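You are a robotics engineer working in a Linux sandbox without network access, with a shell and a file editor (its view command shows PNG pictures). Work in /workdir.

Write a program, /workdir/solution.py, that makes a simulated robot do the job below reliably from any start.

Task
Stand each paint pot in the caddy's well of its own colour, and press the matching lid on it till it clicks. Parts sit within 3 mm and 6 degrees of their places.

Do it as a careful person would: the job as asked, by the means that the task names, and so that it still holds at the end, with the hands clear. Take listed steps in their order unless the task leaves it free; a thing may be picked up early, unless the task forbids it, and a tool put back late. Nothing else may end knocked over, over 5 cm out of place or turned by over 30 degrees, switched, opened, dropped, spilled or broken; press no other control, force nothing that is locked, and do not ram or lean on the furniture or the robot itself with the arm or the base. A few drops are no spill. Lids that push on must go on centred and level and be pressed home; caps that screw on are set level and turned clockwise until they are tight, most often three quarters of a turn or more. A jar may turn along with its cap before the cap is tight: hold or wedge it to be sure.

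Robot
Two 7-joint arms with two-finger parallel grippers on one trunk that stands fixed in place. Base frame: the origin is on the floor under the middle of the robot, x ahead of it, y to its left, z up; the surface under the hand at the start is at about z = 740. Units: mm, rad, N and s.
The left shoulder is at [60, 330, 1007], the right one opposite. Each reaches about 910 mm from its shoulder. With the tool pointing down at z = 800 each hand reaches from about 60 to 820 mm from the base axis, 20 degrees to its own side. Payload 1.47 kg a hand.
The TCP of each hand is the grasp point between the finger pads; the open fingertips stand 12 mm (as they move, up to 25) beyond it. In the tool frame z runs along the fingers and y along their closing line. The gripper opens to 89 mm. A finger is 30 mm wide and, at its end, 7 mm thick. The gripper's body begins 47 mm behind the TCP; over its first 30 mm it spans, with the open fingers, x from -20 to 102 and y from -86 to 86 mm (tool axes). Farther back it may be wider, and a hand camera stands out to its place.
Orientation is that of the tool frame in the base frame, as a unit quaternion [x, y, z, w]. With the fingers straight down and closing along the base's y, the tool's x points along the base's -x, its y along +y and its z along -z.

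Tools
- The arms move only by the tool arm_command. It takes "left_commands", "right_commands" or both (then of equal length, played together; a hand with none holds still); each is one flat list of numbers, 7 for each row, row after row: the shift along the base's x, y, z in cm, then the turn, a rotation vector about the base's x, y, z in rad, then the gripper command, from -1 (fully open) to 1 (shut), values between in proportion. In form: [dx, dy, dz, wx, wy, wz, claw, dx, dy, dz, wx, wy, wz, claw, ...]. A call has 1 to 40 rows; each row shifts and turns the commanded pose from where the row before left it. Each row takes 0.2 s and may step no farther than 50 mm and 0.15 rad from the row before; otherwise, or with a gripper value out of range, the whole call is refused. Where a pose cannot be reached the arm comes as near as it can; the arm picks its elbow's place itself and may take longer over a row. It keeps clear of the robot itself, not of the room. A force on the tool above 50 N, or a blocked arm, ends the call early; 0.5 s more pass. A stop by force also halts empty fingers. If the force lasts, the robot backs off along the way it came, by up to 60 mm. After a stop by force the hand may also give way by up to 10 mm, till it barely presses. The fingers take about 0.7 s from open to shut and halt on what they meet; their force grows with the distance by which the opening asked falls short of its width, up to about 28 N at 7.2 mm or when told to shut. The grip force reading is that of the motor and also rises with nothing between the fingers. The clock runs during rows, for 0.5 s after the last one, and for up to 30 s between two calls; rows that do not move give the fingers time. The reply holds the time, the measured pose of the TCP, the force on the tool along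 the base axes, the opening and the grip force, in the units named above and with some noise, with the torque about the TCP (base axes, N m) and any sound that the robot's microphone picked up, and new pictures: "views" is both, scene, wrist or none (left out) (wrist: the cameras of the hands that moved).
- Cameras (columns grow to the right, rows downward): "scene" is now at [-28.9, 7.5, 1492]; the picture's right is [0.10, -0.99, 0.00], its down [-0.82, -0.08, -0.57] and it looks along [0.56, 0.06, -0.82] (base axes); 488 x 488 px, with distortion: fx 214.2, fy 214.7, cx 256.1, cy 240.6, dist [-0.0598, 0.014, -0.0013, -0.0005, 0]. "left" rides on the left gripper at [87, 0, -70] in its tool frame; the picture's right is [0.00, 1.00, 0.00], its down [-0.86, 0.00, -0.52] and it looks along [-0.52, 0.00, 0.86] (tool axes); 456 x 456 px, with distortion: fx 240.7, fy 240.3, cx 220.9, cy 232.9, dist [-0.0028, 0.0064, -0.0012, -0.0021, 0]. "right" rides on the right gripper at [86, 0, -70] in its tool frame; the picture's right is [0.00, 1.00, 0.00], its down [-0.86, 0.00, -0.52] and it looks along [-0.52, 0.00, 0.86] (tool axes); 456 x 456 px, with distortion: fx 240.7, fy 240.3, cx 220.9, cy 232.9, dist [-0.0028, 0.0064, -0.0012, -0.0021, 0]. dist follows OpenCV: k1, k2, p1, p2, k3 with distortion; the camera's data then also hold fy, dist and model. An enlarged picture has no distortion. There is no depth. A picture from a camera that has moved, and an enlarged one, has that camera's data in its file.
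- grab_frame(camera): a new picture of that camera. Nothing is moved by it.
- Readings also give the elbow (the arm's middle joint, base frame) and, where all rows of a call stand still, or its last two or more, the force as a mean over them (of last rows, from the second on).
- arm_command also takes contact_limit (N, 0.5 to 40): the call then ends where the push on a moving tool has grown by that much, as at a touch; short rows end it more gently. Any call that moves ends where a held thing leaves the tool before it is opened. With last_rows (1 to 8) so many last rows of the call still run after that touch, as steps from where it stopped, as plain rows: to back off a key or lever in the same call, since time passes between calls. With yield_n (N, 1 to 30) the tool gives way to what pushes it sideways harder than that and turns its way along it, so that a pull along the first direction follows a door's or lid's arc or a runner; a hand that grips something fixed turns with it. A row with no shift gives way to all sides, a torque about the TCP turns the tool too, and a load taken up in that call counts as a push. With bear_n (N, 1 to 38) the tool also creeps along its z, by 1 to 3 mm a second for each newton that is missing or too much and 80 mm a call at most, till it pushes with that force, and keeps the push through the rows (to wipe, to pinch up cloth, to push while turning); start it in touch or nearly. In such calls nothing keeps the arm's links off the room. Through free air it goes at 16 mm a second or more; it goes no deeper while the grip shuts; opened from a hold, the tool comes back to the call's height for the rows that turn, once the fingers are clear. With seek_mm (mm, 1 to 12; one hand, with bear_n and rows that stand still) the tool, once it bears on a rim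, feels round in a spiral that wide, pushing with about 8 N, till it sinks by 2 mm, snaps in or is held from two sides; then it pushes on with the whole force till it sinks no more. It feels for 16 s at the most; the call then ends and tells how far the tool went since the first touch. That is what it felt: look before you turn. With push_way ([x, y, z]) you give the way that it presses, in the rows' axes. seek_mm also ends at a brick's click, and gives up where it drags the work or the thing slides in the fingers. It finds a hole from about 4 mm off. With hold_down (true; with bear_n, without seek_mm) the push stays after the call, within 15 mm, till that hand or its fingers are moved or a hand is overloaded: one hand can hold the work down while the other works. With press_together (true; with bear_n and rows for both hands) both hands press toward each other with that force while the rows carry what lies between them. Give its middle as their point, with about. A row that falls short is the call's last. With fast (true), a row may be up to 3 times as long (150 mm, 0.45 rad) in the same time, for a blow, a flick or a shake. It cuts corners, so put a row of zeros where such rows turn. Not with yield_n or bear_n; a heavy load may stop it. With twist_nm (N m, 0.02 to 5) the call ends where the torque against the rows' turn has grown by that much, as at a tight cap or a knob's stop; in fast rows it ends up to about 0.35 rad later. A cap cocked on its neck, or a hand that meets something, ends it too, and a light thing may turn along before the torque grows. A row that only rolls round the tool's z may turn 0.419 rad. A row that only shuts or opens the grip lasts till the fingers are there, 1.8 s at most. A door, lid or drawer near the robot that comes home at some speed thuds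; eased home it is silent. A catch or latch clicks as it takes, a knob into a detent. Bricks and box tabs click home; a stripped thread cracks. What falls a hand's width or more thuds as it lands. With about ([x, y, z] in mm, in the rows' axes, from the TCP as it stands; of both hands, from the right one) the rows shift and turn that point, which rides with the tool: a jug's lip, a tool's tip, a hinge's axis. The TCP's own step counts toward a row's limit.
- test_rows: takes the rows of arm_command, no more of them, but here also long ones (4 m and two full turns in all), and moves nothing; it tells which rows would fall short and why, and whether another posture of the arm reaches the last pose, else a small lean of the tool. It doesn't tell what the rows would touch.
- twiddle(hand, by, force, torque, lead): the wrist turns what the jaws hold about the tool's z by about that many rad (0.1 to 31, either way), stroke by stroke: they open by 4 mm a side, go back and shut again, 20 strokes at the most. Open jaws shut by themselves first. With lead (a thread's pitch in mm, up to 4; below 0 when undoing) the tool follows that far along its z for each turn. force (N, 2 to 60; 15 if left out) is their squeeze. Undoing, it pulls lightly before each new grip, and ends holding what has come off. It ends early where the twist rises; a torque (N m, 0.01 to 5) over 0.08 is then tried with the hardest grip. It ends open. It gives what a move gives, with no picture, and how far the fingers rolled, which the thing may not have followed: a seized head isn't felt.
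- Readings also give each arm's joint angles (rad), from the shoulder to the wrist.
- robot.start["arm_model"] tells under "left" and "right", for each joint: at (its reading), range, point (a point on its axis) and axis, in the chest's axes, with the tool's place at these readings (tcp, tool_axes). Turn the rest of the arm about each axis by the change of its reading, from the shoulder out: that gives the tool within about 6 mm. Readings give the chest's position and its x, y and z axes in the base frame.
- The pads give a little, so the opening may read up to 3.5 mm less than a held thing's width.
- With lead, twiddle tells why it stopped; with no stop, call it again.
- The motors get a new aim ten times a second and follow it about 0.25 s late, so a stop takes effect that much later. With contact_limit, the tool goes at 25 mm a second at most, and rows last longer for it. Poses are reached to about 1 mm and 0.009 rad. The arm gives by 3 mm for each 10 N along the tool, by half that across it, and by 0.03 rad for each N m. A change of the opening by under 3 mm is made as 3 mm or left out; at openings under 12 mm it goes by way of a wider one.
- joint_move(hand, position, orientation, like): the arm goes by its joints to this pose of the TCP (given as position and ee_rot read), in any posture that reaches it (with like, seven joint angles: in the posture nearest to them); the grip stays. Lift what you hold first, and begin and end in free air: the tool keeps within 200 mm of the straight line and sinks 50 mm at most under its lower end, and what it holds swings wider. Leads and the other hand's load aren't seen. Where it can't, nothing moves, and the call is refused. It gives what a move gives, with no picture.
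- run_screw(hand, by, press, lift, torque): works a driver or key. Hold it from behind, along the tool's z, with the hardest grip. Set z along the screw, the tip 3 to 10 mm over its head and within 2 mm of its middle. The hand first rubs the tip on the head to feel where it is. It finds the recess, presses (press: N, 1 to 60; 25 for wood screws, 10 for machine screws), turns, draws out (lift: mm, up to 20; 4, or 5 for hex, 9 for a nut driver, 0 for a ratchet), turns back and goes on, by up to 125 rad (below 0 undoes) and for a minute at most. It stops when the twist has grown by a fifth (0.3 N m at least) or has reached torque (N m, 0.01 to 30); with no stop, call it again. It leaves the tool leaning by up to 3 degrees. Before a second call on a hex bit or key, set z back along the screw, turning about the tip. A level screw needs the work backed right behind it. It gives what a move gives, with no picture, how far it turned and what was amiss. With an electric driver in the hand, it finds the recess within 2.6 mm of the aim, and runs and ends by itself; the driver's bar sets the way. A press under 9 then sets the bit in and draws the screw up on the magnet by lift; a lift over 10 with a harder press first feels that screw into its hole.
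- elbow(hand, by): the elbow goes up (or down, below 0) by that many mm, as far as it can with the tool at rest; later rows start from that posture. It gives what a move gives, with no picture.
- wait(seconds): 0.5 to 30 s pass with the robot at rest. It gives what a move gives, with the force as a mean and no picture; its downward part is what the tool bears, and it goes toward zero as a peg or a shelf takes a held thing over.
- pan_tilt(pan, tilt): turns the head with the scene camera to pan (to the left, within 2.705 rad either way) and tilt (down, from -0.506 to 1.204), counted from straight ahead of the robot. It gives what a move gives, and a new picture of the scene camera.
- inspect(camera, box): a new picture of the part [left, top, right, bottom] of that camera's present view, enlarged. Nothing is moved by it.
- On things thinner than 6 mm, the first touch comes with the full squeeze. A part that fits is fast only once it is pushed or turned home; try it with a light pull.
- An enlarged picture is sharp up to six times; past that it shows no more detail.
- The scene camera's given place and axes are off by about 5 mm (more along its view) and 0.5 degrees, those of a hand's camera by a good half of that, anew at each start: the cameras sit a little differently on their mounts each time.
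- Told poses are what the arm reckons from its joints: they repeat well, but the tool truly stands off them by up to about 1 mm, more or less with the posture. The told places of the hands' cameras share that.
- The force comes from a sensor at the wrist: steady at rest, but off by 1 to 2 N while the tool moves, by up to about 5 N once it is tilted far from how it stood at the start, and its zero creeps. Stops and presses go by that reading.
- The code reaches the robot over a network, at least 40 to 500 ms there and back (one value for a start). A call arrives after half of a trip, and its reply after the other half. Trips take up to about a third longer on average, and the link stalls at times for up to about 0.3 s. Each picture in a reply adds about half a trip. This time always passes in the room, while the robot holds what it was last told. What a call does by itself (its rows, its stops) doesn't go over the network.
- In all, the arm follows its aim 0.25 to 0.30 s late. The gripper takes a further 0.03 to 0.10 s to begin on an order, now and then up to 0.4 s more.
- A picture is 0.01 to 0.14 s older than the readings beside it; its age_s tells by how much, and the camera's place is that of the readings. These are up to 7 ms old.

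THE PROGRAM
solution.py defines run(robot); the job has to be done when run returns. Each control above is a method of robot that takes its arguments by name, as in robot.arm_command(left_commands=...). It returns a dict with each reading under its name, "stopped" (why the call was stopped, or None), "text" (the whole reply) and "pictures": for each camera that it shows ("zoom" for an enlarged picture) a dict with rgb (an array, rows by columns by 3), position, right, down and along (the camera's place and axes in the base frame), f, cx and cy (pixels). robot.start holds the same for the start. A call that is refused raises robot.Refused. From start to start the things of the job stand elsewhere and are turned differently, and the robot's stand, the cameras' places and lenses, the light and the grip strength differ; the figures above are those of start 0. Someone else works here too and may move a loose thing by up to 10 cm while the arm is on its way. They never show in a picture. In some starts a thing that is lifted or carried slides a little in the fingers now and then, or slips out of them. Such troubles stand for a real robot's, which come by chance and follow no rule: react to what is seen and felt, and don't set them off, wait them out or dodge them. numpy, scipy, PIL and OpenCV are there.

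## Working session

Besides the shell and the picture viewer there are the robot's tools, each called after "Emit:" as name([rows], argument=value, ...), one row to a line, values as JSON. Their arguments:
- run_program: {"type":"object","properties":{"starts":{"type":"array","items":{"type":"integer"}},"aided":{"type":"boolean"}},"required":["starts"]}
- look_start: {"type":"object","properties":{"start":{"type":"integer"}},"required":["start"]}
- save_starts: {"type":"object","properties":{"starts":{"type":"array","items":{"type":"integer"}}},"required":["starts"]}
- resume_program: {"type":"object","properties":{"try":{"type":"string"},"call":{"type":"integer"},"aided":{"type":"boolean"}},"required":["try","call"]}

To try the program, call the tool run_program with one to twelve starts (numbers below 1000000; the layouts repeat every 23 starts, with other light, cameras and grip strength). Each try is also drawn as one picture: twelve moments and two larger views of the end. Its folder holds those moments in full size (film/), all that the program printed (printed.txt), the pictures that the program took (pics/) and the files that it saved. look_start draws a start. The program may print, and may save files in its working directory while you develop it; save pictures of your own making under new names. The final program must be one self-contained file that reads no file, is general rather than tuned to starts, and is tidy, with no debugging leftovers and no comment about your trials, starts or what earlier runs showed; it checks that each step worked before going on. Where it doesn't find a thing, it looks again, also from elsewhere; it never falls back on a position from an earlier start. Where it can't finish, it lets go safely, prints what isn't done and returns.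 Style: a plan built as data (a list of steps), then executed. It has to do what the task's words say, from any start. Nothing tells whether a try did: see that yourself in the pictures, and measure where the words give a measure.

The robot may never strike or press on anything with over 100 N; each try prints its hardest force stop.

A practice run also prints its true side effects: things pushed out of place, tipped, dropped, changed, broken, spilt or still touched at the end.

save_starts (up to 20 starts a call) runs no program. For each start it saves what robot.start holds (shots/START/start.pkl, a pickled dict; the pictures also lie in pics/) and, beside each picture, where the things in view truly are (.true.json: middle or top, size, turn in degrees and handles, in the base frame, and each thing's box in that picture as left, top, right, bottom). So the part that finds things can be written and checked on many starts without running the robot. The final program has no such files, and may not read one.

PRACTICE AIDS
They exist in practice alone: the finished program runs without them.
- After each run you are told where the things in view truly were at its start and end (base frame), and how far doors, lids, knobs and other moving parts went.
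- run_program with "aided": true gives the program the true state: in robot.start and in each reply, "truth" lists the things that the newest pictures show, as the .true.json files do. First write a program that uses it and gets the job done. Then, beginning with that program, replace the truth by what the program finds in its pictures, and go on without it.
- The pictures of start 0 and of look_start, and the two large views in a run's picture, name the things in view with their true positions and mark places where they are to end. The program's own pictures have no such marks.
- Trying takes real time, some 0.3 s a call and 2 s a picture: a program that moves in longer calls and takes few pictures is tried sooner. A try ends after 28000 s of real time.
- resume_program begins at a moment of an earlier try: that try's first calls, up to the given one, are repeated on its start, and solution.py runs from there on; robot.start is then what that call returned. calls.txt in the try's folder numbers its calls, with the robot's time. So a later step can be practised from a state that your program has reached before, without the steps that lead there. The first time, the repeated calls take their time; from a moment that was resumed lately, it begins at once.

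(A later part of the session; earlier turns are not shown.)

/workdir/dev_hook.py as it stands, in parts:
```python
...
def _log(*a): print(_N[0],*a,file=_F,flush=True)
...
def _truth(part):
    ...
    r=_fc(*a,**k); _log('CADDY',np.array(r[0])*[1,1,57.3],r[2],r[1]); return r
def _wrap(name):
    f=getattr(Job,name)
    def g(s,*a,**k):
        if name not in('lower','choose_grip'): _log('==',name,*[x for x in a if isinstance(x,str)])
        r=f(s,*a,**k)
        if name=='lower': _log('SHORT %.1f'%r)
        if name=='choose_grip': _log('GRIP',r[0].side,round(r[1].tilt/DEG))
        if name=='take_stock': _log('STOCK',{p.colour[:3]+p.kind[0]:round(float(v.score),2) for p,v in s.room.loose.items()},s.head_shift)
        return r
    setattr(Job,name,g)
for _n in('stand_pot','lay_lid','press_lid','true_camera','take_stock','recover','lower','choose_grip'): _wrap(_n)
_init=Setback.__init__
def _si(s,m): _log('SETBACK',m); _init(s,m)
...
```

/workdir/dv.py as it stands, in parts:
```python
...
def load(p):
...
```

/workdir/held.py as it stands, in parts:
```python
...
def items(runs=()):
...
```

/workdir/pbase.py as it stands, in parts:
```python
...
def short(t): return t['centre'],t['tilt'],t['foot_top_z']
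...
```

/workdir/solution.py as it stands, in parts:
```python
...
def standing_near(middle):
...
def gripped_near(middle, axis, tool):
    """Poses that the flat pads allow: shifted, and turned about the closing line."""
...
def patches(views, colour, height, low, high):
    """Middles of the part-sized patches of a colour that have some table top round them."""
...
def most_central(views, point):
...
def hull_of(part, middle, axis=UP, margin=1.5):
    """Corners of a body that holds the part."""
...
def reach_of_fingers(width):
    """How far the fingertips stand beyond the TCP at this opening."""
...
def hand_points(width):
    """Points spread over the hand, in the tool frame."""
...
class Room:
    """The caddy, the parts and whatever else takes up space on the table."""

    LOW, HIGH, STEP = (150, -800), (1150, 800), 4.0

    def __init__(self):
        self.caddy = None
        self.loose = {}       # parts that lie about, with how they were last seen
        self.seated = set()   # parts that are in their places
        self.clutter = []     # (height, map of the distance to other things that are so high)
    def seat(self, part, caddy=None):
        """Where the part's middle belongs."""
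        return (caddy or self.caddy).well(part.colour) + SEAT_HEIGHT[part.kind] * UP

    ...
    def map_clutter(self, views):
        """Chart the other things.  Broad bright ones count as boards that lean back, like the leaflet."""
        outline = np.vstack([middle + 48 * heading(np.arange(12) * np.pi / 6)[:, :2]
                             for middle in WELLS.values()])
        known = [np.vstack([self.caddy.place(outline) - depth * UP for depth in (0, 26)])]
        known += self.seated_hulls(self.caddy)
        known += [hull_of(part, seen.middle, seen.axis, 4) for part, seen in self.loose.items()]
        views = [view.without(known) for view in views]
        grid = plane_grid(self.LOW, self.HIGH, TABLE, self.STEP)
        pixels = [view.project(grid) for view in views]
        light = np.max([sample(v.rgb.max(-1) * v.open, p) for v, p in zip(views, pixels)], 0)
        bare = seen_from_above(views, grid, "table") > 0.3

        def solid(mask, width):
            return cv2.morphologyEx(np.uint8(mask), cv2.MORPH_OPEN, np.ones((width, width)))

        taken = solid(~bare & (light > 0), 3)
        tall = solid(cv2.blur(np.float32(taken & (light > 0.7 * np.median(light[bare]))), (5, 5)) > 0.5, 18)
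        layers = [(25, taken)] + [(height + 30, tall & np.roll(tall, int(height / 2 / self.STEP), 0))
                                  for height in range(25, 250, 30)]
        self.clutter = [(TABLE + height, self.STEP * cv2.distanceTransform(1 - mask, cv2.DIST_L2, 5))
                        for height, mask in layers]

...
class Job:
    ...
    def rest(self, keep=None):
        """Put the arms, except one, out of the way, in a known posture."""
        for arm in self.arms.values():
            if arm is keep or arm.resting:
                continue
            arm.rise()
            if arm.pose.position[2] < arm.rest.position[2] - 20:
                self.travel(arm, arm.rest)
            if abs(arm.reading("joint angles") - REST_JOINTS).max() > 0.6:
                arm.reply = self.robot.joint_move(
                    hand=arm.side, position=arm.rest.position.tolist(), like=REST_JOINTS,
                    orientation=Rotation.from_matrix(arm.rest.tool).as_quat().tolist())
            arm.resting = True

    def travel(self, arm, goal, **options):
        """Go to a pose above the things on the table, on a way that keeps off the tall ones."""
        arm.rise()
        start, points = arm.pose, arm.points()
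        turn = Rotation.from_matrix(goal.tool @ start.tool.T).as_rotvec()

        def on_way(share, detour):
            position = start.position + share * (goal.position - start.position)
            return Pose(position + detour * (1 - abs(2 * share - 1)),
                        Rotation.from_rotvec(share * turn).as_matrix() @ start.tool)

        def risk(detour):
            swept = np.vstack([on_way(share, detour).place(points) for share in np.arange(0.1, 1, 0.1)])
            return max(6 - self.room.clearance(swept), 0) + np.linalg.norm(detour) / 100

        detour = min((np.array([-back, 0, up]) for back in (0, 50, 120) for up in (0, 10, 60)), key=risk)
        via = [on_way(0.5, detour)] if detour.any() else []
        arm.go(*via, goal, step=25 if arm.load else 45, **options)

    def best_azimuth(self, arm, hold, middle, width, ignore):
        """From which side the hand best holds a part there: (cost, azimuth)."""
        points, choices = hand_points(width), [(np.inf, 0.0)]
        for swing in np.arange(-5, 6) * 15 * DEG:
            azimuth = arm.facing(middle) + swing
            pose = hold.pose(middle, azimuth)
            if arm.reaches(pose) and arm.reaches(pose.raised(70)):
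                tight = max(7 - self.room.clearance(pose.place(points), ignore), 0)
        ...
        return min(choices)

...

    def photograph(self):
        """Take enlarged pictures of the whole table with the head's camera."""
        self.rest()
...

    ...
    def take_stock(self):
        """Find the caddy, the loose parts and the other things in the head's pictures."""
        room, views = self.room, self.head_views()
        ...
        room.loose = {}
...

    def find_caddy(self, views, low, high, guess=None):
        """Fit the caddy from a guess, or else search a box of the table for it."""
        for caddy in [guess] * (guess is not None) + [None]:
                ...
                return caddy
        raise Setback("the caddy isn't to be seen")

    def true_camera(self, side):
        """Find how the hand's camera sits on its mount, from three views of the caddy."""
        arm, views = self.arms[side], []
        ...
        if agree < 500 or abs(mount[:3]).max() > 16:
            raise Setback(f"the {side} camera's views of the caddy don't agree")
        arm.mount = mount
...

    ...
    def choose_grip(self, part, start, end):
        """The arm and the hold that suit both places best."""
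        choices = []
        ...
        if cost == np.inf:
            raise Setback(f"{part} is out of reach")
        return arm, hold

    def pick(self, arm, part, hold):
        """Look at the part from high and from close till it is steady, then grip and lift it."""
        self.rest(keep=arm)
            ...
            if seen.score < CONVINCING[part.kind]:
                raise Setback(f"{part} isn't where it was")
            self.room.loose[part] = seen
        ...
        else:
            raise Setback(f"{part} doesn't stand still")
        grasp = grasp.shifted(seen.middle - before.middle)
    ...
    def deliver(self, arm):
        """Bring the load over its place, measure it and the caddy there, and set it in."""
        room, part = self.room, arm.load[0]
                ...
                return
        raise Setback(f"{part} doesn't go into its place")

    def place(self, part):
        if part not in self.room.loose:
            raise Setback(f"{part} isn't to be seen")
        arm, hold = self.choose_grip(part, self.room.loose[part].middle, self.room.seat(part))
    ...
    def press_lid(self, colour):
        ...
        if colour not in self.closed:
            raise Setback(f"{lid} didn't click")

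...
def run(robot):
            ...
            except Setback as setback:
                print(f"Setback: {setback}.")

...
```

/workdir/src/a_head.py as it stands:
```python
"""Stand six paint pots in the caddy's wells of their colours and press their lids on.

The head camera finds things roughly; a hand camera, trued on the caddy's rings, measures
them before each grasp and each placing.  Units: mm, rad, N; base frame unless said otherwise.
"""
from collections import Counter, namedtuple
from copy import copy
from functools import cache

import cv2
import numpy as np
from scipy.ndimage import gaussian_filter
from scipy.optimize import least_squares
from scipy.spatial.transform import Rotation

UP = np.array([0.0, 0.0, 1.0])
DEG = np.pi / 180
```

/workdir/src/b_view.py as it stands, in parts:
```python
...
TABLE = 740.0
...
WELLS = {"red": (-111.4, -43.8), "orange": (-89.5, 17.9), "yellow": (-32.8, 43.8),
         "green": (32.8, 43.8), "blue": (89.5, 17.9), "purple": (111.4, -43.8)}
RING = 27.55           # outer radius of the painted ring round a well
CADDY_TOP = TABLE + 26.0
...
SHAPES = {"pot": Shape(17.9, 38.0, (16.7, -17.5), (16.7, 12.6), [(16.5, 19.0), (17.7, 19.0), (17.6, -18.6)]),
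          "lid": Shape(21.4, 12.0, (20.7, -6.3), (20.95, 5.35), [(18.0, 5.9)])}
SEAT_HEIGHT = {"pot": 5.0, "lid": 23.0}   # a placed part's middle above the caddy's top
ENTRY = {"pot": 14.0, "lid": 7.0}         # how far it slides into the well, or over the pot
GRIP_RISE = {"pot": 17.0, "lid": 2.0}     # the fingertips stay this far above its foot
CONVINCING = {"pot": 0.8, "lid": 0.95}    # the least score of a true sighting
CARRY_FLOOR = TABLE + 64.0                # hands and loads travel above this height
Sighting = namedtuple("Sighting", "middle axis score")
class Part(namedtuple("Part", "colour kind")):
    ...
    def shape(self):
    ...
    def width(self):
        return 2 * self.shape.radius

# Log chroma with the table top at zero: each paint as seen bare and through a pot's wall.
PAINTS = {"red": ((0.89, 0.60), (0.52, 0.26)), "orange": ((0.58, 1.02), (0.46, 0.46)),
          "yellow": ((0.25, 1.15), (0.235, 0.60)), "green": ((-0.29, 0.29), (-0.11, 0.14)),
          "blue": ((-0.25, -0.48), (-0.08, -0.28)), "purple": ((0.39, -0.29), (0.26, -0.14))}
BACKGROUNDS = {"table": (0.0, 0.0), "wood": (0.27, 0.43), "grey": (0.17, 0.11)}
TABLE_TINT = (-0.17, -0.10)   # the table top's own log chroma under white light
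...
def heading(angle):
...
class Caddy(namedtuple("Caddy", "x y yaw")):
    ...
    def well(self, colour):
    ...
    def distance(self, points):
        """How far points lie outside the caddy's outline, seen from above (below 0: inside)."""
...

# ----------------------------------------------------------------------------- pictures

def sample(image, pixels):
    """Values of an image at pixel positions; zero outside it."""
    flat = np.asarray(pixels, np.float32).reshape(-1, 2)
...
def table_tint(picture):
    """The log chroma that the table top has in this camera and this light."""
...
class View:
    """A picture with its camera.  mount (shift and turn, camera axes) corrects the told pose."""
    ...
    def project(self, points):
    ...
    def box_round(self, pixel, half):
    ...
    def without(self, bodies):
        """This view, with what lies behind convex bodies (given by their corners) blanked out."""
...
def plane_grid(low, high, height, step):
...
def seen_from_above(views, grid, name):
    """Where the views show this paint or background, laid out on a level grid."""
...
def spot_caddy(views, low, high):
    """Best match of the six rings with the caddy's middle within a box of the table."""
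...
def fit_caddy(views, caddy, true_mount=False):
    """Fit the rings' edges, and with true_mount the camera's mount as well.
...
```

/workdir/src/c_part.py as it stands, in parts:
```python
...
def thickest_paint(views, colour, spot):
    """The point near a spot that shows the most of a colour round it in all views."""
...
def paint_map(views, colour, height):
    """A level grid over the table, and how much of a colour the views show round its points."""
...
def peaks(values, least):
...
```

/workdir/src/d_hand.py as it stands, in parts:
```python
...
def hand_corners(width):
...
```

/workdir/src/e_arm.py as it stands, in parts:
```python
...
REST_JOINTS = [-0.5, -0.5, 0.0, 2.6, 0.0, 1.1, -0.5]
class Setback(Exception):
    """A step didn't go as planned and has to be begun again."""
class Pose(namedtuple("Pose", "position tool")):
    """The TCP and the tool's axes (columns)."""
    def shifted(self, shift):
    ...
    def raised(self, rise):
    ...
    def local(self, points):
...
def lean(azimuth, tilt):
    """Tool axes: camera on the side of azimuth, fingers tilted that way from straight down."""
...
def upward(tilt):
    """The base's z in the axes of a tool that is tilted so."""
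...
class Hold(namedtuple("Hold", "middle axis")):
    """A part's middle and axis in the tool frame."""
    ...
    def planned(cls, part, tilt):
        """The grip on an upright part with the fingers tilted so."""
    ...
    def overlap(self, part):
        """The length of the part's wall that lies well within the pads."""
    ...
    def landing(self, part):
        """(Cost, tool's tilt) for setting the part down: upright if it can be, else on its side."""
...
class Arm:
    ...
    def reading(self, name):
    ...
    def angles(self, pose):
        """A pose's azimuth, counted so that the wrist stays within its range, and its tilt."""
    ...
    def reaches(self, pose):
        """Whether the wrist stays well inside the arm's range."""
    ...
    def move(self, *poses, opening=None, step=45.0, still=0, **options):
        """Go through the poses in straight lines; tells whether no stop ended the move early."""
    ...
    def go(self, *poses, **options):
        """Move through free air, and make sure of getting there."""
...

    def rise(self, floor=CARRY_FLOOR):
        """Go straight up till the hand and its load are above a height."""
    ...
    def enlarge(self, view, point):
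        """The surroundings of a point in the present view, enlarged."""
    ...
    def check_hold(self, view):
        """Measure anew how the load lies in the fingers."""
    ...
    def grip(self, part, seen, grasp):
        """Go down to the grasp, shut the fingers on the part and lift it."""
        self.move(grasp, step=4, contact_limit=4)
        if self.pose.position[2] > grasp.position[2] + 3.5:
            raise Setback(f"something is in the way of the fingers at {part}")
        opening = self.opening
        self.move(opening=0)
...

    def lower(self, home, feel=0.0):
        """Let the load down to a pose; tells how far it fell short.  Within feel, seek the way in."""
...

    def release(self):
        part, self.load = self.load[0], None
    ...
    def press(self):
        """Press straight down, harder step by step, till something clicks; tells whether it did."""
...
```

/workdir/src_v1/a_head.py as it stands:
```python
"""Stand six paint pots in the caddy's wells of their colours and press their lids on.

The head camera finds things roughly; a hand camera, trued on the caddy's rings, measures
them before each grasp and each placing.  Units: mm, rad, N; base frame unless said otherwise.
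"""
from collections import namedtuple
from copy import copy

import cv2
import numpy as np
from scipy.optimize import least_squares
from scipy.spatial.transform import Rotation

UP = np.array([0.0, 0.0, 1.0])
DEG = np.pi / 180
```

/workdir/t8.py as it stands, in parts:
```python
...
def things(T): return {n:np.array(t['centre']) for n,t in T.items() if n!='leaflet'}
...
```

```bash
cd /workdir; python - <<'EOF'
p='src/e_arm.py'; s=open(p).read()
a=s.index('    def lower(self, home'); b=s.index('    def release(self)')
s=s[:a]+'''    def lower(self, home, entry=0.0):
        """Let the load down to a pose, feeling for the way in if it sticks; tells how far it fell short."""
        self.move(home.raised(-2), step=2.5, contact_limit=5)
        if entry and 2.5 < self.pose.position[2] - home.position[2] < entry + 2:
            self.move(still=3, bear_n=8, seek_mm=3, push_way=[0, 0, -1])
        return self.pose.position[2] - home.position[2]

'''+s[b:]
open(p,'w').write(s)
EOF
cat > src/f_room.py <<'EOF'


# ----------------------------------------------------------------------------- what stands where

class Room:
    """The caddy, the parts and whatever else takes up space on the table."""

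    LOW, HIGH, STEP = (150, -800), (1150, 800), 4.0

    def __init__(self):
        self.caddy = None
        self.loose = {}       # parts that lie about, with how they were last seen
        self.seated = set()   # parts that are in their places
        self.clutter = []     # (height, map of the distance to other things that are so high)
        self.backdrop = {}    # for each colour, where other things showed it at the outset

    def seat(self, part, caddy=None):
        """Where the part's middle belongs."""
        return (caddy or self.caddy).well(part.colour) + SEAT_HEIGHT[part.kind] * UP

    def is_home(self, part, seen):
        return np.linalg.norm(seen.middle - self.seat(part)) < 3.5 and seen.axis[2] > np.cos(6 * DEG)

    def seated_hulls(self, caddy):
        return [hull_of(part, self.seat(part, caddy)) for part in self.seated]

    def known_hulls(self):
        loose = [hull_of(part, seen.middle, seen.axis, 4) for part, seen in self.loose.items()]
        return loose + self.seated_hulls(self.caddy)

    def find_caddy(self, views, low, high, guess=None):
        """Fit the caddy from a guess, or else search a box of the table for it."""
        for caddy in [guess] * (guess is not None) + [None]:
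            caddy = caddy or spot_caddy(views, low, high)
            for _ in range(2):
                caddy, _, agree = fit_caddy([view.without(self.seated_hulls(caddy)) for view in views], caddy)
            if agree >= 50:
                self.caddy = caddy
                return
        raise Setback("the caddy isn't to be seen")

    def follow_caddy(self, views):
        """Measure the caddy anew, which may have been moved."""
        self.find_caddy(views, np.subtract(self.caddy[:2], 130), np.add(self.caddy[:2], 130), self.caddy)

    def find_parts(self, views):
        """Find the parts that stand on the table."""
        self.loose = {}
        for part in PARTS:
            if part not in self.seated:
                spots = patches(views, part.colour, TABLE + part.shape.height / 2)
                seen = [fit_part([most_central(views, spot)], part, standing_near(spot), [8, 8])
                        for spot in spots if self.caddy.distance(spot) > 0]
                best = max(seen, key=lambda sighting: sighting.score, default=None)
                if best and best.score > CONVINCING[part.kind]:
                    self.loose[part] = best

    def other_paint(self, views, colour):
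        """Map of a colour where neither a known part nor the caddy's ring accounts for it."""
        ring = self.caddy.well(colour) + (RING + 2) * heading(np.arange(16) * np.pi / 8)
        return paint_map([view.without(self.known_hulls() + [ring]) for view in views], colour, TABLE + 15)

    def likely_spots(self, views, colour):
        """Where a lost part of this colour may lie, the likeliest first."""
        grid, paint = self.other_paint(views, colour)
        news = paint - 0.8 * self.backdrop[colour]
        found = peaks(news, 0.12)
        return list(grid[found][np.argsort(-news[found])])

    def map_clutter(self, views):
        """Chart the other things.  Broad bright ones count as boards that lean back, like the leaflet."""
        if not self.backdrop:
            self.backdrop = {colour: cv2.dilate(self.other_paint(views, colour)[1], np.ones((9, 9)))
                             for colour in WELLS}
        outline = np.vstack([middle + 48 * heading(np.arange(12) * np.pi / 6)[:, :2]
                             for middle in WELLS.values()])
        block = np.vstack([self.caddy.place(outline) - depth * UP for depth in (0, CADDY_TOP - TABLE)])
        views = [view.without([block] + self.known_hulls()) for view in views]
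        grid = plane_grid(self.LOW, self.HIGH, TABLE, self.STEP)
        light = np.max([sample(v.rgb.max(-1) * v.open, v.project(grid)) for v in views], 0)
        bare = seen_from_above(views, grid, "table") > 0.3

        def solid(mask, width):
            return cv2.morphologyEx(np.uint8(mask), cv2.MORPH_OPEN, np.ones((width, width)))

        taken = solid(~bare & (light > 0), 3)
        bright = np.float32(taken & (light > 0.7 * np.median(light[bare])))
        tall = solid(cv2.blur(bright, (5, 5)) > 0.5, 18)
        layers = [(25, taken)] + [(height + 30, tall & np.roll(tall, int(height / 2 / self.STEP), 0))
                                  for height in range(25, 250, 30)]
        self.clutter = [(TABLE + height, self.STEP * cv2.distanceTransform(1 - mask, cv2.DIST_L2, 5))
                        for height, mask in layers]

    def gaps(self, points, ignore=None):
        """How far each point is from the things on the table."""
        flat, height = points[:, :2], points[:, 2]
        gaps = [np.maximum(self.caddy.distance(points), height - CADDY_TOP)]
        stands = {part: (self.seat(part), UP) for part in self.seated}
        stands.update({part: seen[:2] for part, seen in self.loose.items()})
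        for part, (middle, axis) in stands.items():
            if part != ignore:
                hull = hull_of(part, middle, axis, 0)
                radius = np.linalg.norm((hull - middle)[:, :2], axis=1).max()
                gaps.append(np.maximum(np.linalg.norm(flat - middle[:2], axis=1) - radius,
                                       height - hull[:, 2].max()))
        cells = (np.clip(flat, self.LOW, np.subtract(self.HIGH, 8)) - self.LOW)[:, ::-1] / self.STEP
        gaps += [np.maximum(sample(distance, cells), height - top) for top, distance in self.clutter]
        return np.min(gaps, 0)

    def tightness(self, points, ignore):
        """The cost of bringing these points of a hand so near to other things."""
        return max(7 - self.gaps(points, ignore).min(), 0) ** 2 / 4

    def free_spots(self, near):
        """Points of the table top in easy reach, those with room round them and near a point first."""
        grid = plane_grid((400, -420), (660, 440), TABLE, 20.0).reshape(-1, 3)
        merit = np.minimum(self.gaps(grid), 110) - 0.1 * np.linalg.norm(grid - near, axis=1)
        return grid[np.argsort(-merit)]
EOF
cat > src/g_job.py <<'EOF'


# ----------------------------------------------------------------------------- the job

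class Job:
    def __init__(self, robot):
        self.robot = robot
        self.arms = {side: Arm(robot, side) for side in ("left", "right")}
        self.room = Room()
        self.head_pictures = []
        self.head_shift = np.zeros(3)   # from where the head sees things to where the hands do
        self.doubtful = set()           # parts that may have tumbled since they were seen closely
        self.tried = Counter()          # how often each grip has been chosen
        self.closed = set()             # colours whose lids have clicked

    # ---- getting about

    def rest(self, keep=None):
        """Put the arms, except one, out of the way, in a known posture."""
        for arm in self.arms.values():
            if arm is keep or arm.resting:
                continue
            arm.rise()
            if self.room.clutter:
                self.travel(arm, arm.rest)
            arm.settle()

    def travel(self, arm, goal, **options):
        """Go to a pose above the things on the table, on a way that keeps off the tall ones."""
        arm.rise()
        start, points = arm.pose, arm.points()
        first, last = arm.angles(start), arm.angles(goal)

        def on_way(share, detour):
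            position = start.position + share * (goal.position - start.position)
            return Pose(position + detour * (1 - abs(2 * share - 1)), lean(*first + share * (last - first)))

        def risk(detour):
            swept = np.vstack([on_way(share, detour).place(points) for share in np.arange(0.1, 1, 0.1)])
            return max(6 - self.room.gaps(swept).min(), 0) + np.linalg.norm(detour) / 100

        detour = min((np.array([-back, 0, up]) for back in (0, 50, 120) for up in (0, 10, 60)), key=risk)
        arm.go(on_way(0.5, detour), goal, step=25 if arm.load else 45, **options)

    def best_azimuth(self, arm, hold, middle, width, ignore, tilt=None):
        """From which side the hand best holds a part there: (cost, azimuth)."""
        choices = [(np.inf, 0.0)]
        for swing in np.arange(-5, 6) * 15 * DEG:
            azimuth = arm.facing(middle) + swing
            pose = hold.pose(middle, azimuth, tilt)
            if arm.reaches(pose) and arm.reaches(pose.raised(70)):
                tightness = self.room.tightness(pose.place(hand_points(width)), ignore)
                choices.append((tightness + 2 * abs(swing), azimuth))
        return min(choices)

    def nearer_arm(self, point):
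        return self.arms["left" if point[1] > 0 else "right"]

    # ---- looking

    def photograph(self):
        """Take enlarged pictures of the whole table with the head's camera."""
        self.rest()
        whole = View(self.robot.pan_tilt(pan=0, tilt=0.85)["pictures"]["scene"], (0, 0))
        self.head_pictures = []
        for xs in ((260, 640), (580, 970)):
            for ys in ((-600, -170), (-230, 230), (170, 600)):
                corners = whole.project(np.array([(x, y, TABLE) for x in xs for y in ys]))
                box = whole.box_round((corners.min(0) + corners.max(0)) / 2, np.ptp(corners, axis=0).max() / 2)
                self.head_pictures.append(self.robot.inspect(camera="scene", box=box)["pictures"]["zoom"])

    def head_views(self):
        tint = np.median([table_tint(picture) for picture in self.head_pictures], axis=0)
        return [View({**picture, "position": picture["position"] + self.head_shift}, tint)
                for picture in self.head_pictures]

    def take_stock(self):
        """Find the caddy, the loose parts and the other things in the head's pictures."""
        views = self.head_views()
        self.room.find_caddy(views, (300, -400), (900, 400))
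        self.room.find_parts(views)
        self.room.map_clutter(views)

    def views_round(self, arm, point, aside):
        """Yield the hand's views of a point: from above, and from this far aside on both flanks."""
        self.rest(keep=arm)
        facing = arm.facing(point)
        for swing, tilt, beyond, height in ((0, 30, 0, 200), (-70, 0, aside, 170), (70, 0, aside, 170)):
            tool = lean(facing + swing * DEG, tilt * DEG)
            pose = Pose(np.r_[point[:2], CADDY_TOP + height] + tool @ (beyond - 87, 0, 70), tool)
            for _ in range(25):
                if arm.reaches(pose) and self.room.gaps(pose.place(arm.points())).min() > 10:
                    break
                pose = pose.shifted(-10 * heading(facing))
            self.travel(arm, pose, opening=89)
            yield arm.look()

    def true_camera(self, side):
        """Find how the hand's camera sits on its mount, from three views of the caddy."""
        arm, middle = self.arms[side], self.room.caddy.place((0, 0))
        views = list(self.views_round(arm, middle, 60))
        caddy = spot_caddy(views[:1], middle[:2] - 130, middle[:2] + 130)
        caddy, mount, agree = fit_caddy(views, caddy, true_mount=True)
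        if agree < 500 or abs(mount[:3]).max() > 16:
            raise Setback(f"the {side} camera's views of the caddy don't agree")
        arm.mount = mount
        offset = caddy.place((0, 0)) - middle
        if np.linalg.norm(offset) < 30:
            self.head_shift += offset
        self.room.caddy = caddy

    def examine(self, part, spot):
        """See from three sides how the part lies near a spot; tells whether it is there."""
        arm, views, zooms = self.nearer_arm(spot), [], []
        for view in self.views_round(arm, spot, 100):
            views.append(view)
            zooms.append(arm.enlarge(view, spot))
        seen = fit_stray(zooms, part, thickest_paint(views, part.colour, spot))
        if seen.score < CONVINCING["stray"]:
            return False
        self.doubtful.discard(part)
        if self.room.caddy.distance(seen.middle) < 0:
            self.room.follow_caddy(views)
        if self.room.is_home(part, seen):
            self.room.seated.add(part)
        else:
            self.room.loose[part] = seen
        return True

    def overhead_views(self):
        """Pictures of the table from straight above, for what the head can't see."""
        views = []
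        for y in (-300, 0, 300):
            arm = self.nearer_arm((0, y))
            self.rest(keep=arm)
            self.travel(arm, Pose(np.array([520.0, y, TABLE + 260]), lean(0, 30 * DEG)), opening=89)
            views.append(arm.look())
        return views

    def search(self, part):
        """Examine the likely places till the part is found, however it lies."""
        room = self.room

        def spots():
            if part in room.loose:
                yield room.loose.pop(part).middle
            yield from room.likely_spots(self.head_views(), part.colour)[:2]
            yield room.seat(part)
            yield from room.likely_spots(self.overhead_views(), part.colour)[:3]

        if not any(self.examine(part, spot) for spot in spots()):
            raise Setback(f"{part} isn't to be seen")
        room.map_clutter(self.head_views())

    # ---- putting right what has tumbled

    def choose_turn(self, part, seen):
        """(Arm, grasp) for a part that lies anyhow, such that it can be set down more upright."""
        choices, tip = [], reach_of_fingers(part.width)
        floor = hull_of(part, seen.middle, seen.axis, 0)[:, 2].min()
        toward = np.arctan2(seen.axis[1], seen.axis[0])
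        for azimuth, tilt, offset, depth in product(toward + np.arange(24) * 15 * DEG,
                                                    np.arange(-35, 61, 5) * DEG, (-10, -5, 0, 5, 10), (2, 5, 9)):
            if abs(np.sin(azimuth - toward)) * np.linalg.norm(seen.axis[:2]) > 0.15:
                continue
            tool = lean(azimuth, tilt)
            hold = Hold(np.array([offset, 0, tip - depth]), seen.axis @ tool)
            grasp = hold.pose(seen.middle, azimuth, tilt)
            if grasp.place(hand_corners(part.width))[:, 2].min() < floor + 2 or hold.overlap(part) < 5:
                continue
            for arm in self.arms.values():
                swing = abs(arm.angles(grasp)[0] - arm.facing(grasp.position))
                if swing < 110 * DEG and arm.reaches(grasp) and arm.reaches(grasp.raised(70)):
                    cost = (hold.landing(part)[0] + 20 / hold.overlap(part) + swing + abs(tilt)
                            + 3 * self.tried[part, arm, round(tilt / DEG)]
                            + self.room.tightness(grasp.place(hand_points(part.width + 14)), part))
                    choices.append((cost, arm, grasp, tilt))
        cost, arm, grasp, tilt = min(choices, key=lambda choice: choice[0], default=(np.inf,) * 4)
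        if cost == np.inf:
            raise Setback(f"{part} can't be gripped as it lies")
        self.tried[part, arm, round(tilt / DEG)] += 1
        return arm, grasp

    def set_down(self, arm):
        """Put the load on a free spot of the table, as upright as may be; tells where."""
        part, hold = arm.load
        tilt = hold.landing(part)[1]
        height = -((hull_of(part, *hold, 0) - hold.middle) @ upward(tilt)).min()
        for spot in self.room.free_spots(arm.pose.position):
            middle = spot + height * UP
            cost, azimuth = self.best_azimuth(arm, hold, middle, part.width + 8, part, tilt)
            if cost < 3:
                break
        else:
            raise Setback(f"there is no room for {part}")
        self.travel(arm, hold.pose(middle, azimuth, tilt).raised(CARRY_FLOOR - TABLE))
        arm.lower(hold.pose(middle, azimuth, tilt))
        arm.release()
        return middle

    def right(self, part):
        """Take a part from where it has fallen, and set it on the table; it may need a second turn."""
        seen = self.room.loose[part]
        arm, grasp = self.choose_turn(part, seen)
        self.rest(keep=arm)
        lowest = grasp.place(hand_corners(part.width))[:, 2].min()
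        self.travel(arm, grasp.raised(max(CARRY_FLOOR, seen.middle[2] + 35) - lowest), opening=part.width + 14)
        arm.grip(part, seen, grasp)
        del self.room.loose[part]
        arm.check_hold(arm.look())
        if not self.examine(part, self.set_down(arm)):
            raise Setback(f"{part} isn't where it was put down")

    def make_ready(self, part):
        """See to it that the part stands upright on the table, unless it is in its place."""
        if part in self.doubtful or part not in self.room.loose:
            self.search(part)
        for _ in range(4):
            if part in self.room.seated:
                return
            seen, height = self.room.loose[part], TABLE + part.shape.height / 2
            if seen.axis[2] > np.cos(10 * DEG) and abs(seen.middle[2] - height) < 4:
                self.room.loose[part] = Sighting(np.r_[seen.middle[:2], height], UP, seen.score)
                return
            self.right(part)
        raise Setback(f"{part} won't stand upright")

    # ---- handling

    def choose_grip(self, part, start, end):
        """The arm and the hold that suit both places best."""
        choices = []
        for arm, degrees in product(self.arms.values(), range(0, 50, 5)):
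            hold = Hold.planned(part, degrees * DEG)
            cost = (self.best_azimuth(arm, hold, start, part.width + 16, part)[0]
                    + self.best_azimuth(arm, hold, end, part.width + 8, part)[0]
                    + 8 * hold.tilt + 0.7 * arm.resting + self.tried[part, arm, degrees])
            choices.append((cost, arm, hold, degrees))
        cost, arm, hold, degrees = min(choices, key=lambda choice: choice[0])
        if cost == np.inf:
            raise Setback(f"{part} is out of reach")
        self.tried[part, arm, degrees] += 1
        return arm, hold

    def pick(self, arm, part, hold):
        """Look at the part from high and from close till it is steady, then grip and lift it."""
        self.rest(keep=arm)
        opening, seen = part.width + 16, self.room.loose[part]
        for look in range(6):
            if look % 2 == 0:
                azimuth = self.best_azimuth(arm, hold, seen.middle, opening, part)[1]
                rise = CARRY_FLOOR + 10 - TABLE - GRIP_RISE[part.kind]
                self.travel(arm, hold.pose(seen.middle, azimuth).raised(rise), opening=opening)
            else:
                rise = part.shape.height + 8 - GRIP_RISE[part.kind]
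                arm.descend(hold.pose(seen.middle, azimuth).raised(rise))
            before, seen = seen, fit_part([arm.look()], part, standing_near(seen.middle), [8, 8])
            if seen.score < CONVINCING[part.kind]:
                raise Setback(f"{part} isn't where it was")
            self.room.loose[part] = seen
            if look % 2 and np.linalg.norm(seen.middle - before.middle) < 2.5:
                arm.grip(part, seen, hold.pose(seen.middle, azimuth))
                del self.room.loose[part]
                return
        raise Setback(f"{part} doesn't stand still")

    def deliver(self, arm):
        """Bring the load over its place, measure it and the caddy there, and set it in."""
        room, part = self.room, arm.load[0]
        for _ in range(4):
            seat, hold = room.seat(part), arm.load[1]
            cost, azimuth = self.best_azimuth(arm, hold, seat, part.width + 8, part)
            if cost == np.inf or hold.overlap(part) < 3:
                break
            rise = CARRY_FLOOR + part.shape.height / 2 - seat[2]
            self.travel(arm, hold.pose(seat - 35 * heading(azimuth), azimuth).raised(rise))
            view = arm.look()
            hold = arm.check_hold(view)
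            room.follow_caddy([view.without([arm.pose.place(hull_of(part, *hold))])])
            if np.linalg.norm(room.seat(part) - seat) > 6:
                continue
            home = hold.pose(room.seat(part), azimuth)
            arm.go(home.raised(rise), step=20)
            if arm.lower(home, ENTRY[part.kind]) < 3:
                arm.release()
                return
        raise Setback(f"{part} doesn't go into its place")

    def place(self, part):
        """Put a part in its place, and see that it sits there."""
        room = self.room
        self.make_ready(part)
        if part in room.seated:
            return
        self.doubtful.add(part)
        arm, hold = self.choose_grip(part, room.loose[part].middle, room.seat(part))
        self.pick(arm, part, hold)
        self.deliver(arm)
        seen = fit_part([arm.look()], part, gripped_near(room.seat(part), UP, arm.pose.tool),
                        [2, 2, 2, 0.04], 0.2, pull=0.02)
        if seen.score < CONVINCING["seated"] or not room.is_home(part, seen):
            raise Setback(f"{part} doesn't sit right")
        room.seated.add(part)

    def stand_pot(self, colour):
        self.place(Part(colour, "pot"))

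    def put_lid_on(self, colour):
        """Lay the lid on its pot, and press its middle with the shut fingertips till it clicks."""
        lid = Part(colour, "lid")
        if Part(colour, "pot") not in self.room.seated:
            return
        self.place(lid)
        top = self.room.seat(lid) + lid.shape.height / 2 * UP
        choices = []
        for arm, tilt in product(self.arms.values(), np.arange(0, 50, 5) * DEG):
            tip = Hold(np.array([-15.0 * (tilt > 0), 0, reach_of_fingers(0)]), upward(tilt))
            cost, azimuth = self.best_azimuth(arm, tip, top, 0, lid)
            choices.append((cost + 8 * tilt + 10 * arm.resting, arm, tip.pose(top, azimuth)))
        _, arm, touch = min(choices, key=lambda choice: choice[0])
        self.rest(keep=arm)
        self.travel(arm, touch.raised(14), opening=0, still=2)
        arm.move(touch.raised(-4), step=2, contact_limit=4)
        if abs(arm.pose.position[2] - touch.position[2]) > 3.5 or not arm.press():
            self.room.seated.remove(lid)
            raise Setback(f"{lid} didn't click")
        self.closed.add(colour)

    def recover(self):
        """Free the hands, and see anew where everything is."""
        for arm in self.arms.values():
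            if arm.load:
                self.doubtful.add(arm.load[0])
                self.set_down(arm)
        self.photograph()
        self.take_stock()


PLAN = ([("photograph",), ("take_stock",), ("true_camera", "left"), ("true_camera", "right"), ("take_stock",)]
        + [("stand_pot", colour) for colour in ORDER]
        + [("put_lid_on", colour) for colour in ORDER]
        + [("rest",)])


def run(robot):
    job, upset = Job(robot), False
    for step, *arguments in PLAN:
        for _ in range(5):
            try:
                if upset:
                    job.recover()
                upset = False
                getattr(job, step)(*arguments)
                break
            except (Setback, robot.Refused) as setback:
                print(f"Setback: {setback}.")
                upset = True
    undone = [f"the {colour} lid isn't pressed on" for colour in ORDER if colour not in job.closed]
    undone += [f"{part} isn't in its place" for part in PARTS if part not in job.room.seated]
    print("Not done: " + "; ".join(undone) + "." if undone else "All pots stand in their wells, lids clicked on.")
EOF
python - <<'EOF'
p='/workdir/src/e_arm.py'; s=open(p).read()
s=s.replace('''    def rise(self, floor''','''    def descend(self, pose):
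        """Go down among the things on the table, ready to stop at a touch."""
        self.move(pose, step=5, contact_limit=5)
        if self.pose.position[2] > pose.position[2] + 3.5:
            raise Setback(f"something is in the way of the {self.side} hand")

    def settle(self):
        """Take up the resting posture."""
        if (abs(self.reading("joint angles") - REST_JOINTS).max() > 0.6
                or np.linalg.norm(self.pose.position - self.rest.position) > 20):
            self.reply = self.robot.joint_move(
                hand=self.side, position=self.rest.position.tolist(), like=REST_JOINTS,
                orientation=Rotation.from_matrix(self.rest.tool).as_quat().tolist())
        self.resting = True

    def rise(self, floor''')
s=s.replace('''        self.move(grasp, step=4, contact_limit=4)
        if self.pose.position[2] > grasp.position[2] + 3.5:
            raise Setback(f"something is in the way of the fingers at {part}")
''','''        self.descend(grasp)
''')
open(p,'w').write(s)
p='/workdir/src/a_head.py'; s=open(p).read()
s=s.replace('from functools import cache\n','from functools import cache\nfrom itertools import product\n')
open(p,'w').write(s)
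p='/workdir/src/b_view.py'; s=open(p).read()
s=s.replace('CONVINCING = {"pot": 0.8, "lid": 0.95}    # the least score of a true sighting','CONVINCING = {"pot": 0.8, "lid": 0.95, "seated": 0.45, "stray": 0.7}   # least scores of true sightings')
s=s.replace('''        return 2 * self.shape.radius

''','''        return 2 * self.shape.radius


ORDER = ["yellow", "orange", "red", "purple", "blue", "green"]   # as the leaflet has it
PARTS = [Part(colour, kind) for kind in SHAPES for colour in ORDER]

''')
open(p,'w').write(s)
p='/workdir/dev_hook.py'; s=open(p).read()
a=s.index('def _wrap(name)'); b=s.index('_init=Setback')
s=s[:a]+'''def _wrap(name,cls=Job):
    f=getattr(cls,name)
    def g(s,*a,**k):
        if name not in('lower','choose_grip','press'): _log('==',name,*[x for x in a if isinstance(x,(str,Part,np.ndarray))])
        r=f(s,*a,**k)
        if name=='lower': _log('SHORT %.1f'%r)
        if name=='choose_grip': _log('GRIP',r[0].side,round(r[1].tilt/DEG))
        if name=='choose_turn': _log('TURN',r[0].side,r[0].angles(r[1])/DEG,r[1].local(a[1].middle))
        if name=='take_stock': _log('STOCK',{p.colour[:3]+p.kind[0]:round(float(v.score),2) for p,v in s.room.loose.items()},s.head_shift)
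        return r
    setattr(cls,name,g)
for _n in('stand_pot','put_lid_on','true_camera','take_stock','recover','choose_grip','examine','choose_turn','set_down','search'): _wrap(_n)
_wrap('lower',Arm)
_fs=fit_stray
def fit_stray(views,part,m):
    global fit_part
    keep,fit_part=fit_part,_fp
    s=_fs(views,part,m); fit_part=keep; t=_truth(part)
    _log('STRAY',part,m,s.middle,'slant %.1f'%np.degrees(np.arccos(min(s.axis[2],1))),'score %.2f'%s.score,*(('err',s.middle-t[0],t[1]) if t else ()))
    return s
'''+s[b:]
open(p,'w').write(s)
EOF
./mk.sh dev_hook.py; python -m pyflakes solution.py 2>/dev/null | head
```

```text
1231 solution.py
```

Emit:
run_program(starts=[10,11], aided=true)

```text
start 10: the program ran to its end; ended at 1221 s after 542 calls; force stops 0; side effects: none; picture: runs/014_start10/film.png
truly, at the start (base frame, mm): paint caddy middle [686.0, 43.0, 753.0], turned -88.0 degrees; red paint pot middle [680.0, 305.0, 759.0], turned 56.0 degrees; orange paint pot middle [412.0, 29.0, 759.0], turned -152.0 degrees; yellow paint pot middle [422.0, 148.0, 759.0], turned -70.0 degrees; green paint pot middle [645.0, 394.0, 759.0], turned 57.0 degrees; blue paint pot middle [757.0, 337.0, 759.0], turned 60.0 degrees; purple paint pot middle [745.0, 232.0, 759.0], turned -111.0 degrees; red pot lid middle [492.0, -257.0, 746.0], turned 98.0 degrees; orange pot lid middle [765.0, -206.0, 746.0], turned 10.0 degrees; yellow pot lid middle [509.0, -42.0, 746.0], turned -166.0 degrees; green pot lid middle [545.0, -194.0, 746.0], turned -95.0 degrees; blue pot lid middle [798.0, -308.0, 746.0], turned -36.0 degrees; purple pot lid middle [642.0, -331.0, 746.0], turned 156.0 degrees; painted ladybird middle [537.0, 470.0, 750.0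], turned -90.0 degrees
truly, at the end (base frame, mm): paint caddy middle [686.0, 43.0, 753.0], turned -88.0 degrees; red paint pot middle [638.0, 153.0, 771.0], turned 41.0 degrees; yellow paint pot middle [729.0, 77.0, 771.0], turned -35.0 degrees; green paint pot middle [731.0, 11.0, 771.0], turned 26.0 degrees; blue paint pot middle [708.0, -46.0, 771.0], turned 29.0 degrees; purple paint pot middle [645.0, -70.0, 771.0], turned -135.0 degrees; red pot lid middle [638.0, 153.0, 788.0], turned 136.0 degrees; orange pot lid middle [700.0, 134.0, 788.0], turned 45.0 degrees; yellow pot lid middle [642.0, 299.0, 746.0], turned 105.0 degrees; green pot lid middle [731.0, 11.0, 788.0], turned -85.0 degrees; blue pot lid middle [708.0, -46.0, 788.0], turned -14.0 degrees; purple pot lid middle [645.0, -70.0, 788.0], turned -147.0 degrees; painted ladybird middle [537.0, 470.0, 750.0], turned -90.0 degrees; pink daisy head middle [538.0, 555.0, 751.0], turned -90.0 degrees; red rose head middle [630.0, 471.0, 752.0], turned -90.0 degrees; yellow daisy head middle [628.0, 555.0, 751.0], turned -90.0 degrees
Setback: the fingers missed the yellow lid.
Setback: the yellow lid won't stand upright.
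Setback: the yellow lid doesn't go into its place.
Setback: the left arm fell short of its aim.
Setback: the yellow lid doesn't go into its place.
Not done: the yellow lid isn't pressed on; the yellow lid isn't in its place.

start 11: the program ran to its end; ended at 548 s after 246 calls; force stops 0; side effects: none; picture: runs/014_start11/film.png
truly, at the start (base frame, mm): paint caddy middle [484.0, 88.0, 753.0], turned -141.0 degrees; red paint pot middle [412.0, 319.0, 759.0], turned -53.0 degrees; orange paint pot middle [772.0, 372.0, 759.0], turned 54.0 degrees; yellow paint pot middle [646.0, 286.0, 759.0], turned 61.0 degrees; green paint pot middle [581.0, 360.0, 759.0], turned 56.0 degrees; blue paint pot middle [670.0, 361.0, 759.0], turned 7.0 degrees; purple paint pot middle [508.0, 336.0, 759.0], turned -7.0 degrees; red pot lid middle [568.0, -234.0, 746.0], turned 174.0 degrees; orange pot lid middle [389.0, -172.0, 746.0], turned -102.0 degrees; yellow pot lid middle [555.0, -316.0, 746.0], turned 145.0 degrees; green pot lid middle [805.0, -318.0, 746.0], turned -153.0 degrees; blue pot lid middle [617.0, -166.0, 746.0], turned 28.0 degrees; purple pot lid middle [703.0, -308.0, 746.0], turned 79.0 degrees; painted ladybird middle [537.0, 470.0, 750.0], turned -90.0 degrees; red rose head middle [630.0, 471.0, 752.0], turned -90.0 degrees
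truly, at the end (base frame, mm): paint caddy middle [485.0, 88.0, 753.0], turned -141.0 degrees; red paint pot middle [544.0, 192.0, 771.0], turned -68.0 degrees; orange paint pot middle [566.0, 130.0, 771.0], turned 31.0 degrees; yellow paint pot middle [537.0, 74.0, 771.0], turned 37.0 degrees; green paint pot middle [486.0, 32.0, 771.0], turned 19.0 degrees; blue paint pot middle [426.0, 18.0, 771.0], turned -36.0 degrees; purple paint pot middle [370.0, 52.0, 771.0], turned -52.0 degrees; red pot lid middle [544.0, 192.0, 788.0], turned -132.0 degrees; orange pot lid middle [566.0, 130.0, 788.0], turned -90.0 degrees; yellow pot lid middle [537.0, 74.0, 788.0], turned 140.0 degrees; green pot lid middle [486.0, 32.0, 788.0], turned -84.0 degrees; blue pot lid middle [426.0, 18.0, 788.0], turned 72.0 degrees; purple pot lid middle [370.0, 52.0, 788.0], turned 128.0 degrees; painted ladybird middle [537.0, 470.0, 750.0], turned -90.0 degrees; pink daisy head middle [538.0, 555.0, 751.0], turned -90.0 degrees; red rose head middle [630.0, 471.0, 752.0], turned -90.0 degrees
All pots stand in their wells, lids clicked on.
```

```bash
cd /workdir; awk '/== put_lid_on yellow/{f=1} /== put_lid_on orange/{f=0} f' runs/014_start10/dev.txt | grep -v "^[0-9]*   [lr] a" | cut -c1-175 | head -120
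```

```text
115 == put_lid_on yellow
115 GRIP left 10
117 FIT the yellow lid 2 [509.4 -40.9 746. ] lean 0.0 score 1.20 err [0.4 1.1 0. ] 0
119 FIT the yellow lid 2 [509.1 -42.2 746. ] lean 0.0 score 1.18 err [ 0.1 -0.2  0. ] 0
122 SETBACK the fingers missed the yellow lid
122 == recover
131 == take_stock
131 CADDY [682.6  43.1 270.5] 252 []
131 CADDY [682.4  43.1 270.5] 249 []
131 STOCK {'yell': 1.24, 'oral': 1.21, 'redl': 1.22, 'purl': 1.11, 'blul': 1.1, 'grel': 1.08} [-11.8   8.1   0. ]
131 == put_lid_on yellow
131 == search the yellow lid
131 == examine the yellow lid [568.2 -72.3 746. ]
140 STRAY the yellow lid [574.2 -72.3 755. ] [572.3 -71.  745.9] slant 176.1 score 1.24 err [-0.7 -1.  -0.1] 0
140 == choose_turn the yellow lid
140 TURN right [34.4 55. ] [-10.   -0.   21.8]
146 FIT the yellow lid 4 [572.1 -71.5 811.7] lean 178.3 score 0.95 err [ 0.1 -0.5  0.7] 0
146 == set_down
148 SHORT 0.4
150 == examine the yellow lid [480.  -60.  761.5]
159 STRAY the yellow lid [501. -33. 758.] [494.6 -37.4 747. ] slant 176.7 score 1.26 err [-0.4 -0.4  1. ] 180
159 == choose_turn the yellow lid
159 TURN right [44.6 50. ] [-10.    0.   21.8]
165 FIT the yellow lid 4 [495.2 -37.5 811.2] lean 173.9 score 0.98 err [ 0.2 -0.5  3.2] 180
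165 == set_down
168 SHORT 1.2
170 == examine the yellow lid [480.  -40.  761.5]
179 STRAY the yellow lid [477. -40. 761.] [478.4 -41.4 761.4] slant 94.3 score 1.24 err [-0.6 -1.4  0.4] 94
179 == choose_turn the yellow lid
179 TURN left [-130.8  -30. ] [-10.   -0.   21.8]
186 FIT the yellow lid 4 [478.6 -40.9 825.6] lean 95.4 score 0.81 err [-0.4  0.1 -0.4] 94
186 == set_down
188 SHORT -0.2
190 == examine the yellow lid [460.  -60.  747.1]
192   l j 0  [329.7, 478.7, 949.6] F [0.4, -0.7, -0.1] w 50.4 t 427.0  [-0.496, -0.55, -0.007, 2.597, -0.005, 1.093, -0.497]
201 STRAY the yellow lid [463. -63. 755.] [459.7 -64.1 745.6] slant 177.0 score 1.26 err [-0.3 -1.1 -0.4] 0
201 == choose_turn the yellow lid
201 TURN right [  3.4 -35. ] [10.  -0.  21.8]
207 FIT the yellow lid 4 [460.7 -65.1 810.5] lean 179.1 score 0.92 err [ 0.7 -0.1 -0.5] 0
207 == set_down
209 SHORT 0.6
211 == examine the yellow lid [460.  -60.  761.9]
220 STRAY the yellow lid [433. -78. 755.] [429.8 -76.5 746.6] slant 178.5 score 1.26 err [-0.2 -0.5  0.6] 180
220 SETBACK the yellow lid won't stand upright
220 == recover
222   r j 0  [330.0, -478.1, 949.5] F [0.0, 0.2, 0.1] w 88.8 t 506.3  [-0.501, -0.55, -0.002, 2.597, 0.0, 1.094, -0.499]
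229 == take_stock
229 CADDY [682.5  43.1 270.5] 260 []
229 CADDY [682.4  43.1 270.4] 251 []
229 STOCK {'yell': 1.29, 'oral': 1.21, 'redl': 1.22, 'purl': 1.11, 'blul': 1.1, 'grel': 1.08} [-11.8   8.1   0. ]
229 == put_lid_on yellow
229 GRIP left 15
231 FIT the yellow lid 2 [430.2 -76.2 746. ] lean 0.0 score 1.33 err [ 0.2 -0.2  0. ] 180
233 FIT the yellow lid 2 [430.3 -76.1 746. ] lean 0.0 score 1.28 err [ 0.3 -0.1  0. ] 180
239 FIT the yellow lid 4 [692.1  88.8 810.1] lean 0.0 score 0.67 err [ 0.1 -0.2  0.1] 180
239 CADDY [685.6  43.4 271.6] 182 []
239 CADDY [685.7  43.4 271.7] 191 []
242 SHORT 5.9
247 FIT the yellow lid 4 [695.7  90.  809.3] lean 0.9 score 0.64 err [-0.3 -0.  -1.7] 180
247 CADDY [685.8  43.7 271.7] 192 []
247 CADDY [685.8  43.7 271.7] 191 []
250 SHORT 4.8
255 FIT the yellow lid 4 [696.2  89.8 810.7] lean 0.2 score 0.64 err [-0.8  0.8 -2.3] 180
255 CADDY [685.8  43.5 271.7] 189 []
255 CADDY [685.8  43.5 271.7] 192 []
258 SHORT 4.3
263 FIT the yellow lid 4 [695.5  90.7 811.5] lean 3.3 score 0.64 err [-0.5  0.7 -0.5] 180
263 CADDY [685.7  43.7 271.7] 189 []
263 CADDY [685.7  43.7 271.7] 190 []
266 SHORT 5.8
266 SETBACK the yellow lid doesn't go into its place
266 == recover
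266 == set_down
270 SHORT -0.8
280 == take_stock
280 CADDY [682.6  43.1 270.5] 249 []
280 CADDY [682.4  43.1 270.4] 249 []
280 STOCK {'yell': 1.27, 'oral': 1.21, 'redl': 1.21, 'purl': 1.11, 'blul': 1.1, 'grel': 1.08} [-11.8   8.1   0. ]
280 == put_lid_on yellow
280 == search the yellow lid
280 == examine the yellow lid [641.1 302.2 746. ]
289 STRAY the yellow lid [641.1 299.2 758. ] [640.5 299.5 746.6] slant 174.4 score 1.17 err [-0.5 -0.5  0.6] 180
289 == choose_turn the yellow lid
289 TURN left [-21.5  50. ] [-10.    0.   21.8]
295 FIT the yellow lid 4 [639.7 299.7 811.1] lean 175.8 score 0.94 err [-1.3  0.7  2.1] 180
295 == set_down
297 SHORT 0.3
299 == examine the yellow lid [640.  300.  761.5]
308 STRAY the yellow lid [640. 297. 764.] [638.5 297.7 760.8] slant 94.8 score 1.11 err [-0.5 -0.3 -0.2] 94
308 == choose_turn the yellow lid
308 TURN right [56.9 45. ] [ 5.  -0.  21.8]
315 FIT the yellow lid 4 [638.4 296.9 827.5] lean 94.2 score 0.99 err [-0.6 -1.1  1.5] 95
315 == set_down
318 SHORT 1.0
320 == examine the yellow lid [480.  140.  749.2]
330 STRAY the yellow lid [480. 137. 758.] [478.8 138.2 745. ] slant 177.9 score 1.19 err [-0.2  0.2 -1. ] 0
330 == choose_turn the yellow lid
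330 TURN left [ 44.5 -35. ] [10.  -0.  21.8]
336 FIT the yellow lid 4 [479.6 140.5 811.5] lean 179.6 score 0.90 err [ 0.6  0.5 -0.5] 0
336 == set_down
338 SHORT 0.0
340 == examine the yellow lid [480.  140.  762.2]
349 STRAY the yellow lid [459. 164. 758.] [454.3 165.6 745.8] slant 178.1 score 1.20 err [-0.7 -0.4 -0.2] 180
349 == choose_turn the yellow lid
349 TURN right [133.8 -35. ] [10.   0.  21.8]
356 FIT the yellow lid 4 [453.8 164.5 809.8] lean 179.4 score 0.89 err [-0.2 -1.5 -0.2] 180
356 == set_down
358 SHORT -1.2
360 == examine the yellow lid [460.  160.  761.5]
365 SETBACK the left arm fell short of its aim
365 == recover
367   l j 0  [329.6, 478.9, 949.0] F [0.3, -0.7, 0.3] w 88.8 t 872.5  [-0.496, -0.548, -0.01, 2.595, -0.002, 1.094, -0.503]
374 == take_stock
374 CADDY [682.6  43.1 270.5] 254 []
374 CADDY [682.4  43.1 270.4] 250 []
374 STOCK {'yell': 1.28, 'oral': 1.21, 'redl': 1.22, 'purl': 1.11, 'blul': 1.09, 'grel': 1.09} [-11.8   8.1   0. ]
374 == put_lid_on yellow
374 GRIP left 10
376 FIT the yellow lid 2 [480.3 173.2 746. ] lean 0.0 score 1.31 err [0.3 0.2 0. ] 180
378 FIT the yellow lid 2 [480.1 173.2 746. ] lean 0.0 score 1.23 err [0.1 0.2 0. ] 180
```

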